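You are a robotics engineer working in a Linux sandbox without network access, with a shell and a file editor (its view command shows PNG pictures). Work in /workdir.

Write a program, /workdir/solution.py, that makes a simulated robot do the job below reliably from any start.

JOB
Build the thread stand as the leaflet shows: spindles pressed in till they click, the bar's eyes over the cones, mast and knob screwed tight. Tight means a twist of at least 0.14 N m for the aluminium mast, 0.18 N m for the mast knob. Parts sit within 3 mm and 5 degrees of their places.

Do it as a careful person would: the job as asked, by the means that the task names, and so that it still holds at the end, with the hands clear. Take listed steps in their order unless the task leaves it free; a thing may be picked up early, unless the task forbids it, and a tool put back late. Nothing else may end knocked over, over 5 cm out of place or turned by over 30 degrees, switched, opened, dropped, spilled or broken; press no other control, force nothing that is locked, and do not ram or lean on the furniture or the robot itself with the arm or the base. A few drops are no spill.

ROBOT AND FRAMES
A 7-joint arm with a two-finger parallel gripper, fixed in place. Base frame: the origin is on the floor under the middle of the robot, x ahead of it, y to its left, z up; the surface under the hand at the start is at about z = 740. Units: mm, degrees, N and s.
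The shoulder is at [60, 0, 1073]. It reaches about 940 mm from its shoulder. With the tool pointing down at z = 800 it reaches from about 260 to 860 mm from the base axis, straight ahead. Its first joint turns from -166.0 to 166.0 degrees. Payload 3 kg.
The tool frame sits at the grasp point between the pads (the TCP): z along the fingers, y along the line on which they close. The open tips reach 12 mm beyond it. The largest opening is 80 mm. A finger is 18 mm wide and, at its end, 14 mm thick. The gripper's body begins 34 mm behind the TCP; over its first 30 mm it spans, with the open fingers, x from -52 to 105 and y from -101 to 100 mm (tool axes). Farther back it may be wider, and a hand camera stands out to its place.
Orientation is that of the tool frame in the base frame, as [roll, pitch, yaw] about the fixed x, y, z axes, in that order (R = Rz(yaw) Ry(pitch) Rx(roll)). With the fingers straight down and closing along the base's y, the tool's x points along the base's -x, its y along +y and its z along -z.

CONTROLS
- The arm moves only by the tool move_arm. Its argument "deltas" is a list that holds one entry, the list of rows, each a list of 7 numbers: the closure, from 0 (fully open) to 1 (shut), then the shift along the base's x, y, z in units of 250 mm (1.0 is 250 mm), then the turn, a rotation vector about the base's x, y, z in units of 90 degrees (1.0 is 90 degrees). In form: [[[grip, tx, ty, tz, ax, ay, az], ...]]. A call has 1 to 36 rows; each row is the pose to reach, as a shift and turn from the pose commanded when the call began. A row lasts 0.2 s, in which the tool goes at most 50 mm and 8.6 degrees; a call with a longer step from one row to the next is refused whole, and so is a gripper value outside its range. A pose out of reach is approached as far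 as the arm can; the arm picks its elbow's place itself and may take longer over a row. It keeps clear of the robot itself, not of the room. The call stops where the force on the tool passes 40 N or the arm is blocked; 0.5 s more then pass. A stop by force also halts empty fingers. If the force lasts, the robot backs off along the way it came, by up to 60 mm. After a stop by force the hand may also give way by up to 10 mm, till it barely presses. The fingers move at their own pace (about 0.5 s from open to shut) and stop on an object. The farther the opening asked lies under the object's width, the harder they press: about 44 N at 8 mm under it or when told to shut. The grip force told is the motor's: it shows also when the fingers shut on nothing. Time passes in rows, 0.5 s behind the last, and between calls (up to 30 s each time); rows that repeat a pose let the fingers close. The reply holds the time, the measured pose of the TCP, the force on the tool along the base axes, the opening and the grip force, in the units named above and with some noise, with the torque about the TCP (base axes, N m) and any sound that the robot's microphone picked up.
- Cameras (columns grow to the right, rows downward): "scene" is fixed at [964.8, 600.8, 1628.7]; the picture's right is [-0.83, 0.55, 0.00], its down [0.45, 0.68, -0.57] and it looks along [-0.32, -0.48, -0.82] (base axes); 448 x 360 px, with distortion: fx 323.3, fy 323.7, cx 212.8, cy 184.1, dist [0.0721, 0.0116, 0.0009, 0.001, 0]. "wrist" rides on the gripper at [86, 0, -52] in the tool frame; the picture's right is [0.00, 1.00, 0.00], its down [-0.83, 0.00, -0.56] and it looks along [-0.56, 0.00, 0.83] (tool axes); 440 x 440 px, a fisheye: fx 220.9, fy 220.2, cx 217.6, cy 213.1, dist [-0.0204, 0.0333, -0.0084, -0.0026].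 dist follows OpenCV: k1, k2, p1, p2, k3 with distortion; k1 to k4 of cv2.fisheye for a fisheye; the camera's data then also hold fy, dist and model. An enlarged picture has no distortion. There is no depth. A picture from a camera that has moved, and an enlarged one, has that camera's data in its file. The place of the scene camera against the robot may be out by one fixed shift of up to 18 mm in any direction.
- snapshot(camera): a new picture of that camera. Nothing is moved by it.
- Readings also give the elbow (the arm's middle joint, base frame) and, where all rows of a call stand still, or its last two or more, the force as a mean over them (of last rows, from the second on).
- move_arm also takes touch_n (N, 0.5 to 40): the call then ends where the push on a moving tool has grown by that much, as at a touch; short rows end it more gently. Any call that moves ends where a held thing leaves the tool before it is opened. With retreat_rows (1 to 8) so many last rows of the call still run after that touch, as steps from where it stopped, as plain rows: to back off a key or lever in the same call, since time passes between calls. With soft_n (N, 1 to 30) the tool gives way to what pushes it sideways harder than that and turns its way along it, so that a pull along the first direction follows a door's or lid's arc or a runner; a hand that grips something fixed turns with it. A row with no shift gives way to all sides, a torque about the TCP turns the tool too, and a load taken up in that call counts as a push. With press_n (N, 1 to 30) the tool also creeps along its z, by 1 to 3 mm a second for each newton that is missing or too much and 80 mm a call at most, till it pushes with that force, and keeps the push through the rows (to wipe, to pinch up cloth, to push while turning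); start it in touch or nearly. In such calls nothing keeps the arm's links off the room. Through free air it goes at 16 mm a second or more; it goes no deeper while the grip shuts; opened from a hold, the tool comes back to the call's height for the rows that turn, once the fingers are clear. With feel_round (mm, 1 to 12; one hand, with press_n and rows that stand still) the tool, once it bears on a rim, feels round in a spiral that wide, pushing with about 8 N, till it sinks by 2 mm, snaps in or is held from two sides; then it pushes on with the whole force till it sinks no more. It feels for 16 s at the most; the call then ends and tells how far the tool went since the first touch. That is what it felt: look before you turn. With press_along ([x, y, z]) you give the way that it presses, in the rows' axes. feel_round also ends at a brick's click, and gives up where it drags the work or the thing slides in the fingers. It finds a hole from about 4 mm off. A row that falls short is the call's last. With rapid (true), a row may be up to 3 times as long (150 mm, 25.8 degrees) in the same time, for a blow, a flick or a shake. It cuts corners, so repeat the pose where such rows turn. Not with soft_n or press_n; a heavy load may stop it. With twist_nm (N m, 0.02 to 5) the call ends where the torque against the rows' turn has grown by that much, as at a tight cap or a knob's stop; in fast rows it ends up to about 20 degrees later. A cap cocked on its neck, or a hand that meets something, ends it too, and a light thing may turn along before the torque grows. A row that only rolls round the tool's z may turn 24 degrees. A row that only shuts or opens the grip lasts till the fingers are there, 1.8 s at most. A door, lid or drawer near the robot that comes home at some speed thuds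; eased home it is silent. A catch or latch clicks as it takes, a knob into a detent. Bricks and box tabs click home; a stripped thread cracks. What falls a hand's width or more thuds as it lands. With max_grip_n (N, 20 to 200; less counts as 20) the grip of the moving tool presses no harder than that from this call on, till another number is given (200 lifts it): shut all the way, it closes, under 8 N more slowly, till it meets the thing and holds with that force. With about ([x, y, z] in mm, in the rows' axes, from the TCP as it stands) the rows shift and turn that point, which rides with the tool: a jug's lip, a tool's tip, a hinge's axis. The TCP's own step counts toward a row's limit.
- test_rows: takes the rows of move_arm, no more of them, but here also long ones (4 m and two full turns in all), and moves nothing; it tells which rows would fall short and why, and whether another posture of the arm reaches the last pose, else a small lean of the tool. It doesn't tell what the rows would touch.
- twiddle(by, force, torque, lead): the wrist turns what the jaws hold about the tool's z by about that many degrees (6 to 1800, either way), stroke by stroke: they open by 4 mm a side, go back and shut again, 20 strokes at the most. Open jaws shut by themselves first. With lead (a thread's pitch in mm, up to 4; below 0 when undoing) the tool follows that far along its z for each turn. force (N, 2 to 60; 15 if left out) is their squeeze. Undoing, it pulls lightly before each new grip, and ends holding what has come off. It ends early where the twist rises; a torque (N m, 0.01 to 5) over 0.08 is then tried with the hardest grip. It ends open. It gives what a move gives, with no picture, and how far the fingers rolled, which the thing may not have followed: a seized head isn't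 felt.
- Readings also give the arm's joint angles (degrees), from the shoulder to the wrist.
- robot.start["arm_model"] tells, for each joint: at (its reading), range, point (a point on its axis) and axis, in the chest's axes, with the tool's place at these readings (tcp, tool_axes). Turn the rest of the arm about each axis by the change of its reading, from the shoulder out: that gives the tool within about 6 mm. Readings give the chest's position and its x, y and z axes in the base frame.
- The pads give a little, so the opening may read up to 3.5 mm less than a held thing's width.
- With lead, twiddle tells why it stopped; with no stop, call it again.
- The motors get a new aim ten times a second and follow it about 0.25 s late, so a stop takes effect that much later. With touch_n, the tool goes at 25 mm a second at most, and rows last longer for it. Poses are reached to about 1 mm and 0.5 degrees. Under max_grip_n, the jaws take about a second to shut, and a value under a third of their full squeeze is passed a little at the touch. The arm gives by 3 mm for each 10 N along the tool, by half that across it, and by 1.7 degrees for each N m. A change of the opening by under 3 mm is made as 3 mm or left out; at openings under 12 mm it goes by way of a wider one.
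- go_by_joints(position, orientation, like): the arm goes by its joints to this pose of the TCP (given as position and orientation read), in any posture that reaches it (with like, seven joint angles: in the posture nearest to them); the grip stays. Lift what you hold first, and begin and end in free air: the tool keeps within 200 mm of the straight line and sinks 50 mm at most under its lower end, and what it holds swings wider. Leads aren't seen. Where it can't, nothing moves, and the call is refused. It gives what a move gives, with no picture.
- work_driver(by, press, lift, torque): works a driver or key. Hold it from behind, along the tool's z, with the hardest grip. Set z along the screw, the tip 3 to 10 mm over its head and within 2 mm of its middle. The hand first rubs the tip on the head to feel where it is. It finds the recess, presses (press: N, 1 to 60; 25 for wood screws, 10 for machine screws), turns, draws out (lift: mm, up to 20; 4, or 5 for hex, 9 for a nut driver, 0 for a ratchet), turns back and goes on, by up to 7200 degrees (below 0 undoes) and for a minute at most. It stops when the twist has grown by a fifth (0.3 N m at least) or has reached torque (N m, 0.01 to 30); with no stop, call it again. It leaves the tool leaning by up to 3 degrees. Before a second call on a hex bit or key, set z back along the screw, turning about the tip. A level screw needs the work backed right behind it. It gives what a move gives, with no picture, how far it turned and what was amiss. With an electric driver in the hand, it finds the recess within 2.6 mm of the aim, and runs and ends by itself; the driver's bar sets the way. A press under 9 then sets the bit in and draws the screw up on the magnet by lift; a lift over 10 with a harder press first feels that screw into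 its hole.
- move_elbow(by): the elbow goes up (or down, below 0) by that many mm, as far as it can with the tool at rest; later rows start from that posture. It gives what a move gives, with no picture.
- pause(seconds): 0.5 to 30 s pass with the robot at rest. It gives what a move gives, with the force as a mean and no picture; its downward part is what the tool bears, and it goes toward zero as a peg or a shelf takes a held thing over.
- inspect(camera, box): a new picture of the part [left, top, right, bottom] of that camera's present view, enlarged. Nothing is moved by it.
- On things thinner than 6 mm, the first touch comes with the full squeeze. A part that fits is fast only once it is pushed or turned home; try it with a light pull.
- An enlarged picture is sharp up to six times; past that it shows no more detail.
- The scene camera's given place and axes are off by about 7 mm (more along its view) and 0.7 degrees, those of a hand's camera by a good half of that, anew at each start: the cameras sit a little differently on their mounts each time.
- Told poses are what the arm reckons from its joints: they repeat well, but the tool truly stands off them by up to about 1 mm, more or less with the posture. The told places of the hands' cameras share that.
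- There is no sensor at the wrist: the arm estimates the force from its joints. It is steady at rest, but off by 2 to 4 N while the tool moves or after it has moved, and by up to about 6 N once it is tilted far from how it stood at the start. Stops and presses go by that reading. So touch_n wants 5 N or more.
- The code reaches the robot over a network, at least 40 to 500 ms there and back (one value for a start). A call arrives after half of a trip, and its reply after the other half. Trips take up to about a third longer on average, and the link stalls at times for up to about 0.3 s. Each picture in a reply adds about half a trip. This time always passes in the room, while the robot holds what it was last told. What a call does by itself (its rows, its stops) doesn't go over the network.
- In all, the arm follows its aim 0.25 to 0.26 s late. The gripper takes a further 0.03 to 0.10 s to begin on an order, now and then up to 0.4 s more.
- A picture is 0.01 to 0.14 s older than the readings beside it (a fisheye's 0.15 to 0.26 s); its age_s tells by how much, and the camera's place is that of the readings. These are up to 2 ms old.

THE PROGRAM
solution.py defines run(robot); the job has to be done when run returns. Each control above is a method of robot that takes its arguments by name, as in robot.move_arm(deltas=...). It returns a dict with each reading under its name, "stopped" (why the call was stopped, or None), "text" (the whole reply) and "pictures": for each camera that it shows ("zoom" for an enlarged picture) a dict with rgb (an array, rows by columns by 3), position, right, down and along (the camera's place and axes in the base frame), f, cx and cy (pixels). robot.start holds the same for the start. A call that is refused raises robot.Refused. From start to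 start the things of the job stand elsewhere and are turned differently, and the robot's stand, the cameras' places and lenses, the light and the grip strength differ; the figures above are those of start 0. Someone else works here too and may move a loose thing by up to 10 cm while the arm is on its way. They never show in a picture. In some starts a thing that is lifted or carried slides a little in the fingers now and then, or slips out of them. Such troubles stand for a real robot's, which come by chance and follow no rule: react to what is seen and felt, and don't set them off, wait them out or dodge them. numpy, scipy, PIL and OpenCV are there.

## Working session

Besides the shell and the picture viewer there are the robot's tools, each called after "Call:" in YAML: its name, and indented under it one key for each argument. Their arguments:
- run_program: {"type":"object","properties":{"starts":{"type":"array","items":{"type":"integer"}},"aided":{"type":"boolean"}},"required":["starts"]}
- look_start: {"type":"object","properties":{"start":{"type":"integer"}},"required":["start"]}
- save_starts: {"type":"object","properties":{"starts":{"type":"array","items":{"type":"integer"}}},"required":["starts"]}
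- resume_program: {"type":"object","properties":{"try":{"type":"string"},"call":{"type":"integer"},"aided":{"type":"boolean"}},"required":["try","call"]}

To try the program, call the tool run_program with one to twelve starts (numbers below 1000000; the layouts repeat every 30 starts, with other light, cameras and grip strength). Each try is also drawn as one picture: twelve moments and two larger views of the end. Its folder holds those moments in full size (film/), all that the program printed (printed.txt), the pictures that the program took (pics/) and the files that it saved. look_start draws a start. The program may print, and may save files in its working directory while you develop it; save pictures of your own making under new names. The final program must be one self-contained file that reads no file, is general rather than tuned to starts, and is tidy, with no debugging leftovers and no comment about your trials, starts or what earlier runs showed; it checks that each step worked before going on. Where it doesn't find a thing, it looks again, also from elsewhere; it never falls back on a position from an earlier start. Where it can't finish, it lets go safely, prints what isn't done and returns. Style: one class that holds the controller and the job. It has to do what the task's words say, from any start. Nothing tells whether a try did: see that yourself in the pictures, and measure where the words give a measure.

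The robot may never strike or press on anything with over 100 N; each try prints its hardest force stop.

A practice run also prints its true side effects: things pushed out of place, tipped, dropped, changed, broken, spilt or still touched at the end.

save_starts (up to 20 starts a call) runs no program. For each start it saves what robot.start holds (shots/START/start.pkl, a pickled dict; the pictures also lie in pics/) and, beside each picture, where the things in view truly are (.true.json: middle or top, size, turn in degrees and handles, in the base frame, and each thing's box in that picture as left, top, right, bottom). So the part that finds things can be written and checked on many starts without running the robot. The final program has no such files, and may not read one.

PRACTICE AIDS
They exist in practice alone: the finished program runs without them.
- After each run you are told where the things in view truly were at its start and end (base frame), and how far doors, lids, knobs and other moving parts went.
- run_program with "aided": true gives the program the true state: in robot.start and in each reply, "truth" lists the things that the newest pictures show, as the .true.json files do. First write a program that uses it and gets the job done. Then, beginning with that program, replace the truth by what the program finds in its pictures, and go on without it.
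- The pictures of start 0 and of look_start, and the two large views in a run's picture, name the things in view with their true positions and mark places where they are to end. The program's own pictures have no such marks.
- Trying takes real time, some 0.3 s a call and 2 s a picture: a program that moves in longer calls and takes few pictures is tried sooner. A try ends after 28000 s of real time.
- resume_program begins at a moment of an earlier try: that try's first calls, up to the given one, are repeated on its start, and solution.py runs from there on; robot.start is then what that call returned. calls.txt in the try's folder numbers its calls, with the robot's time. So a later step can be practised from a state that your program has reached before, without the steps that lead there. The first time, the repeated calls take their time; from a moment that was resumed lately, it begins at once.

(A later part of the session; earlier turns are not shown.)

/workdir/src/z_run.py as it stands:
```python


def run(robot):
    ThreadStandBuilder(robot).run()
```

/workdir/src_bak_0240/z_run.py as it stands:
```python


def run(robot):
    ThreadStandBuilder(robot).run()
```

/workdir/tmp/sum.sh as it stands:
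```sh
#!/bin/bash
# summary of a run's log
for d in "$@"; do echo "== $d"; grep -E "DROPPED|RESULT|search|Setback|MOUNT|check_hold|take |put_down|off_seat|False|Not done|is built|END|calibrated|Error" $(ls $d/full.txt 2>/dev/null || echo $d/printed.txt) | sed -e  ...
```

```bash
cd /workdir && ls -l --time-style=full-iso runs/021_start9/{solution.py,full.txt,printed.txt,calls.txt} runs/021_start10/{solution.py,full.txt} runs/021_start11/{solution.py,full.txt,log.pkl}; ls -l --time-style=full-iso runs/021_start9/pics | tail -2; free -m; grep -n -m1 -B6 -A2 "hardest press" runs/021_start9/full.txt | cut -c1-330; tail -12 runs/021_start9/full.txt | cut -c1-200; tail -2 runs/021_start9/calls.txt; dmesg 2>/dev/null | tail -3
```

```text
-rw-r--r-- 1 agent agent    16929 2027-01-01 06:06:22.122458846 +0000 runs/021_start10/full.txt
-rw-r--r-- 1 agent agent   100886 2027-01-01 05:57:13.182380593 +0000 runs/021_start10/solution.py
-rw-r--r-- 1 agent agent    89037 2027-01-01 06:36:54.302525811 +0000 runs/021_start11/full.txt
-rw-r--r-- 1 agent agent 78777252 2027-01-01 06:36:54.350525813 +0000 runs/021_start11/log.pkl
-rw-r--r-- 1 agent agent   100886 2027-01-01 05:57:30.296287813 +0000 runs/021_start11/solution.py
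-rw-r--r-- 1 agent agent    10488 1970-01-01 00:00:00.000000000 +0000 runs/021_start9/calls.txt
-rw-r--r-- 1 agent agent    93277 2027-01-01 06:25:37.918501090 +0000 runs/021_start9/full.txt
-rw-r--r-- 1 agent agent        0 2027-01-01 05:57:30.179390150 +0000 runs/021_start9/printed.txt
-rw-r--r-- 1 agent agent   100886 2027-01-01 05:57:29.841875070 +0000 runs/021_start9/solution.py
-rw-r--r-- 1 agent agent    197 1970-01-01 00:00:00.000000000 +0000 561_zoom.json
-rw-r--r-- 1 agent agent 265512 1970-01-01 00:00:00.000000000 +0000 561_zoom.png
               total        used        free      shared  buff/cache   available
Mem:            3984         256        3815          13          74        3728
Swap:              0           0           0
421-  #263 inspect
422-       seen 0.26 141 [-0.86  0.2  -3.56] [ 0.03 -2.38  0.11]
423-[584s cpu 103] check_hold second spindle shift [-0.86  0.2  -3.56] turn [ 0.03 -2.38  0.11] score 0.5 at [677.94   1.9  847.43] tilt 2.7 yaw -117.0 err [0.94 2.9  0.43] true yaw 92.0
424-[584s cpu 103] lower second spindle [679.45   4.31 821.75] (array([-68.81,  35.41,   0.  ]), np.float64(-117.11790663173562)) foot at [644.69  46.98 757.5 ] tilt 0.0 yaw -57.2 err [-0.31 -0.02  0.5 ] true yaw -57.0
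425-  #264 move_arm  p[679.4, 4.6, 840.0] d[-0.1  0.3 -0.5] F[-4.1, 3.3, -0.8] T[0.05, 0.0, 0.42] w10.6 g29.5
426-  #265 move_arm {'touch_n': 10} p[679.6, 4.6, 834.3] d[0. 0. 0.] F[-3.4, 3.1, 2.0] T[0.15, -0.17, 0.45] w10.6 g30.5 stopped in row 6: the force on the tool changed by as much as was asked; the commanded pose now lies on the row's line, as far along as the tool got
427:  #266 move_arm {'press_n': 14, 'feel_round': 4, 'press_along': [0, 0, -1]} p[684.5, 10.6, 832.9] d[0. 0. 0.] F[-4.96, 3.39, 6.85] T[-0.15, 0.04, 0.31] w10.6 g30.4 the tool went since the first touch: [4.9, 5.7, -1.5] the upper arm leant on something, up to 42 N hardest press of base, trunk or arm so far: 40 N stops so far: 
428-  #267 move_arm  p[684.5, 10.3, 840.6] d[ 0.  -0.3  0.1] F[-1.7, 2.0, -2.0] T[-0.19, 0.22, 0.15] w10.6 g30.6 hardest press of base, trunk or arm so far: 40 N stops so far: 1
429-Setback: the second spindle does not go into its place.
[1157s cpu 229] survey mast at [408.86 393.15 745.89] tilt 89.7 yaw 162.3 err [-255.14  -33.85   -9.11] true yaw 174.0
[1157s cpu 229] survey second holder at [753.74 -60.34 756.75] tilt 0.5 yaw -0.0 err [-0.26 -0.34  0.75] true yaw -65.0
  #503 move_arm  p[795.6, -60.3, 893.3] d[-0.4  0.   0.3] F[-1.0, 2.8, -1.0] T[-0.27, -0.16, 0.19] w9.9 g0.0 hardest press of base, trunk or arm so far: 40 N stops so far: 1
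  #504 inspect
[1165s cpu 229] refine second holder True [0.79] at [753.61 -60.39 756.16] tilt 0.0 yaw -0.0 err [-0.39 -0.39  0.16] true yaw -65.0
  #505 move_arm  p[754.1, -102.2, 892.2] d[ 0.5  0.4 -0.2] F[0.1, 0.9, 1.4] T[-0.16, 0.06, 0.04] w9.9 g0.1 hardest press of base, trunk or arm so far: 40 N stops so far: 1
  #506 inspect
[1170s cpu 231] refine second holder True [0.78, 0.75] at [753.33 -60.36 755.79] tilt 0.0 yaw -0.0 err [-0.67 -0.36 -0.21] true yaw -65.0
[1170s cpu 232] take second holder point [ 0. -0. 28.] tilt 12.0 tool [753.33 -60.36 767.79] lean (array([11.82, -2.09,  0.  ]), np.float64(-100.0253019145326))
  #507 move_arm  p[754.1, -102.3, 892.2] d[ 0.4  0.2 -0.2] F[0.0, 1.06, 1.42] T[-0.18, 0.05, 0.04] w46.0 g0.0 hardest press of base, trunk or arm so far: 40 N stops so far: 1
  #508 move_arm  p[753.0, -60.3, 818.1] d[-0.3  0.1  0.3] F[-0.2, 0.0, -0.1] T[-0.05, -0.09, 0.25] w46.0 g0.0 hardest press of base, trunk or arm so far: 40 N stops so far: 1
  #509 inspect
508 1175.9 s move_arm
509 1176.0 s inspect
```

```bash
cd /workdir && tail -1 runs/021_start11/full.txt; ls runs/021_start9/pics | wc -l; ls runs/021_start11/pics | wc -l; du -sh runs/021_start9 runs/021_start11 runs; df -h /workdir | tail -1; ulimit -a | grep -E "cpu|memory|file size"; cat /sys/fs/cgroup/memory.max /sys/fs/cgroup/memory.peak /sys/fs/cgroup/memory.events 2>/dev/null
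```

```text
[1572s cpu 263] END
350
302
53M	runs/021_start9
114M	runs/021_start11
1.7G	runs
/dev/vda        252G  3.4G   78G   5% /
core file size              (blocks, -c) 0
file size                   (blocks, -f) unlimited
max locked memory           (kbytes, -l) 8192
max memory size             (kbytes, -m) unlimited
cpu time                   (seconds, -t) unlimited
virtual memory              (kbytes, -v) unlimited
```

```bash
cd /workdir && W=175 tmp/sum.sh runs/021_start11 | grep -v "off_seat\|search leaflet" | sed -n '/MOUNT first spindle/,$p' | uniq | head -90
```

```text
[62s c21] MOUNT first spindle
[79s c22] take first spindle point [ 0. -0. 85.] tilt 0.0 tool [378.85 565.52 832.66] lean (([ 0., -0., 0.]), (-77.50438201943378))
[106s c23] DROPPED first spindle from [552. 445.2 879.6] [([523.0, 416.0, 762.0], -161.0), ([334.0, 606.0, 800.0], 138.0)]
Setback: injected.
[108s c23] MOUNT first spindle
[124s c27] search first spindle 0.68 (([523.96, 415.02, 761.81]), ([ 0.33, -0.94, -0.04]))
[138s c31] take first spindle point [10.5 -0. 64. ] tilt 60.0 tool [527.08 404.39 772.77] lean (([28.64, 9.86, -0. ]), (109.13403505821731))
[176s c33] check_hold first spindle shift [17.2 -0.42 12.05] turn [ 0.01 48.43 -0. ] score 0.19 at [561.97 441.27 821.99] tilt 48.3 yaw -25.5 err [ 8.97 -4.73 -25.01] true yaw
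[176s c38] put_down first spindle [547.62 77.45 746. ]
[197s c39] check_hold first spindle shift [ -5.03 -0.01 -22.16] turn [ -0.01 -39.44 0. ] score 0.67 at [557.04 4.63 783.47] tilt 54.8 yaw 65.3 err [1.04 2.63 1.47] true yaw 16
Setback: the first spindle needs another grip.
[210s c40] MOUNT first spindle
[213s c40] refine first spindle False [0.0] at [549.52 24.85 754.33] tilt 90.1 yaw 2.6 err [35.52 3.85 8.33] true yaw 4.0
[237s c44] search first spindle 0.72 (([514.5 , 19.26, 747.99]), ([ 0.08, -0.99, -0.07]))
[251s c47] take first spindle point [-10.5 -0. 64. ] tilt 75.0 tool [515.22 8.81 755.85] lean (([15.1 , 1.03, -0. ]), (-85.85048162444293))
[282s c49] check_hold first spindle shift [-0.6 -0.53 -1.66] turn [-0.04 0.1 -0.15] score 0.46 at [550.72 446.73 847.05] tilt 0.3 yaw -50.2 err [0.72 0.73 0.05] true yaw 129.0
[295s c49] take first spindle point [ 0. -0. 85.] tilt 0.0 tool [551.55 445.67 842.34] lean (([ 0., -0., 0.]), (-95.13343785952341))
[317s c49] MOUNT second spindle
[326s c50] take second spindle point [ 0. -0. 85.] tilt 0.0 tool [334.78 605.82 832.56] lean (([-0., -0., 0.]), (-172.50581991364587))
[350s c51] DROPPED second spindle from [391.7 514.1 880.9] [([551.0, 445.0, 809.0], 130.0), ([387.0, 493.0, 746.0], -79.0)]
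Setback: injected.
[352s c51] MOUNT second spindle
[372s c55] search second spindle 0.65 (([387.5 , 493.55, 745.65]), ([-0.98, -0.21, 0.05]))
Setback: the second spindle cannot be gripped.
[400s c67] MOUNT second spindle
Setback: the second spindle cannot be gripped.
[421s c79] MOUNT second spindle
Setback: the second spindle cannot be gripped.
[441s c90] MOUNT second spindle
Setback: the second spindle cannot be gripped.
[462s c102] MOUNT second spindle
Setback: the second spindle cannot be gripped.
RESULT failed second spindle
[483s c114] MOUNT mast
[491s c115] refine mast False [0.47, 0.16] at [274.48 656.11 835.86] tilt 0.0 yaw 137.5 err [-6.52 2.11 -8.14] true yaw 138.0
[508s c122] search mast 0.4 (([361.37, 487.36, 748.53]), ([-0.98, -0.21, 0.02]))
Setback: the mast cannot be gripped.
[543s c137] MOUNT mast
[551s c147] take mast point [ 6. -0. 120.] tilt 75.0 tool [339.02 486.1 759.54] lean (([-10.84, -4.45, 0. ]), (11.875667723708025))
Setback: the fingers met something at the mast.
[575s c148] MOUNT mast
[584s c157] take mast point [ 6. -0. 120.] tilt 75.0 tool [340.66 480.96 760.09] lean (([-1.3 , 5.86, 0. ]), (18.0788580490156))
Setback: the mast has been moved.
[606s c158] MOUNT mast
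[614s c167] take mast point [ 6. -0. 120.] tilt 90.0 tool [337.26 482.34 755.84] lean (([-4.57, 17.5 , 0. ]), (14.195956170136792))
[640s c168] put_down mast [178.76 604.52 749.71]
Setback: no clear way.
[667s c190] MOUNT mast
[675s c190] DROPPED mast from [314. 422.4 976.3] [([281.0, 654.0, 844.0], 138.0)]
Setback: injected.
[677s c190] MOUNT mast
[690s c197] search mast 0.33 (([360.75, 478.41, 760.97]), ([ 0.92, -0.37, -0.07]))
[702s c197] refine mast False [0.13] at [360.75 478.41 760.97] tilt 94.2 yaw 162.5 err [ 79.75 -175.59 -83.03] true yaw 138.0
[711s c199] take mast point [ 0. -0. 168.] tilt 0.0 tool [281.13 654.37 916.09] lean (([-0., 0., 0.]), (-27.508629222706276))
[733s c201] check_hold mast shift [0. 0. 0.] turn [0. 0. 0.] score 0.59 at [494. 445.83 895.99] tilt 0.3 yaw -60.3 err [ 1. -0.17 -0.01] true yaw 105.0
[860s c202] MOUNT first holder
[871s c204] take first holder point [ 0. -0. 28.] tilt 0.0 tool [682.53 130.53 767.52] lean (([ 0., -0., 0.]), (140.05064096025603))
[896s c204] DROPPED first holder from [617.4 288. 900.9] [([623.0, 237.0, 760.0], -126.0), ([694.0, 300.0, 764.0], 124.0)]
Setback: injected.
[898s c204] MOUNT first holder
[917s c206] search first holder 0.55 (([622.78, 237.45, 761.39]), ([-0.1 , -0.07, 0.99]))
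[929s c208] take first holder point [ 0. -0. 28.] tilt 0.0 tool [621.91 235.5 772.13] lean (([ 6.94, -6.85, 0. ]), (-94.80364315943746))
[935s c209] refine first holder False [0.79, 0.76, 0.0] at [623.34 236.94 760.3 ] tilt 9.8 yaw -0.2 err [50.34 44.94 4.3 ] true yaw -144.0
Setback: the first holder has been moved.
[938s c209] MOUNT first holder
[941s c209] refine first holder False [0.0] at [623.34 236.94 760.3 ] tilt 9.8 yaw -0.2 err [50.34 44.94 4.3 ] true yaw -144.0
[956s c212] search first holder 0.64 (([573.52, 191.86, 756.44]), ([0. , 0.03, 1. ]))
[968s c215] take first holder point [ 0. -0. 28.] tilt 12.0 tool [573.47 191.2 767.98] lean (([ 9.19, 7.71, -0. ]), (-49.991478310444954))
[995s c217] check_hold first holder shift [ 0. 0. -0.] turn [ 0. -0. 0.] score 0.26 at [552.55 445.82 902.13] tilt 0.1 yaw -45.3 err [ 0.55 -0.18 0.13] true yaw -139.0
[1018s c218] MOUNT red cone
[1028s c220] take red cone point [ 0. -0. 86.] tilt 0.0 tool [560.45 286.91 825.61] lean (([-0., 0., 0.]), (-34.754700442511286))
[1054s c221] DROPPED red cone from [607.9 384.9 926.4] [([608.0, 368.0, 792.0], -137.0), ([809.0, 267.0, 800.0], -130.0)]
Setback: injected.
[1056s c221] MOUNT red cone
[1071s c223] search red cone 0.52 (([608.67, 368.28, 786.73]), ([-0.02, -0.01, 1. ]))
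[1082s c225] take red cone point [ 0. -0. 86.] tilt 0.0 tool [608.38 367.78 825.84] lean (([-0., 0., 0.]), (-44.95667148414433))
[1108s c227] check_hold red cone shift [0. 0. 0.] turn [0. 0. 0.] score 0.56 at [552.08 445.85 938.71] tilt 0.1 yaw -145.3 err [ 1.08 -0.15 -0.29] true yaw 122.0
[1134s c228] MOUNT bar
[1144s c230] take bar point [ 0. -0. 13.5] tilt 0.0 tool [406.16 662.26 769.14] lean (([ 0., -0., 0.]), (-42.345417248498904))
[1173s c232] DROPPED bar from [351. 571.4 839.4] [([370.0, 604.0, 752.0], 137.0)]
Setback: injected.
[1176s c232] MOUNT bar
[1190s c236] search bar 0.55 (([370.15, 603.78, 752.62]), ([0.09, 0.09, 0.99]))
[1204s c240] take bar point [ 0. -0. 15.] tilt 0.0 tool [370.59 604.22 762.91] lean (([-0., 0., 0.]), (-42.89380417081646))
[1230s c241] check_hold bar shift [0. 0. 0.] turn [0. 0. 0.] score 0.38 at [493.86 445.69 982.88] tilt 0.1 yaw -0.6 err [-0.14 -0.31 -0.12] true yaw 179.0
[1250s c243] MOUNT knob
[1262s c246] take knob point [ 0. -0. 17.5] tilt 12.0 tool [291.14 524.8 757.62] lean (([-11.27, 4.13, 0. ]), (69.87748343773937))
[1291s c248] DROPPED knob from [521.7 503. 983. ] [([475.0, 530.0, 748.0], -150.0)]
Setback: injected.
[1293s c248] MOUNT knob
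```

```bash
cd /workdir && wc -l src/*.py && cat build.sh && ls runs | tail -20
```

```text
  286 src/a_head.py
  323 src/b_motion.py
   89 src/c_camera.py
  316 src/d_match.py
  166 src/e_find.py
  123 src/f_plan.py
  256 src/g_handle.py
  101 src/h_job.py
    4 src/z_run.py
 1664 total
#!/bin/bash
# usage: build.sh [experiment tail]
cd /workdir; cat src/[a-y]_*.py > core.py
if [ -n "$1" ]; then cat core.py exp/dev.py "$@" > solution.py; else cat core.py src/z_run.py > solution.py; fi
python3 -m py_compile solution.py
013_start0
014_start7
014_start8
015_start0
015_start1
015_start2
015_start5
016_start12
016_start19
016_start6
017_start19
018_start19
019_start19
020_start2
020_start3
020_start4
020_start6
021_start10
021_start11
021_start9
```

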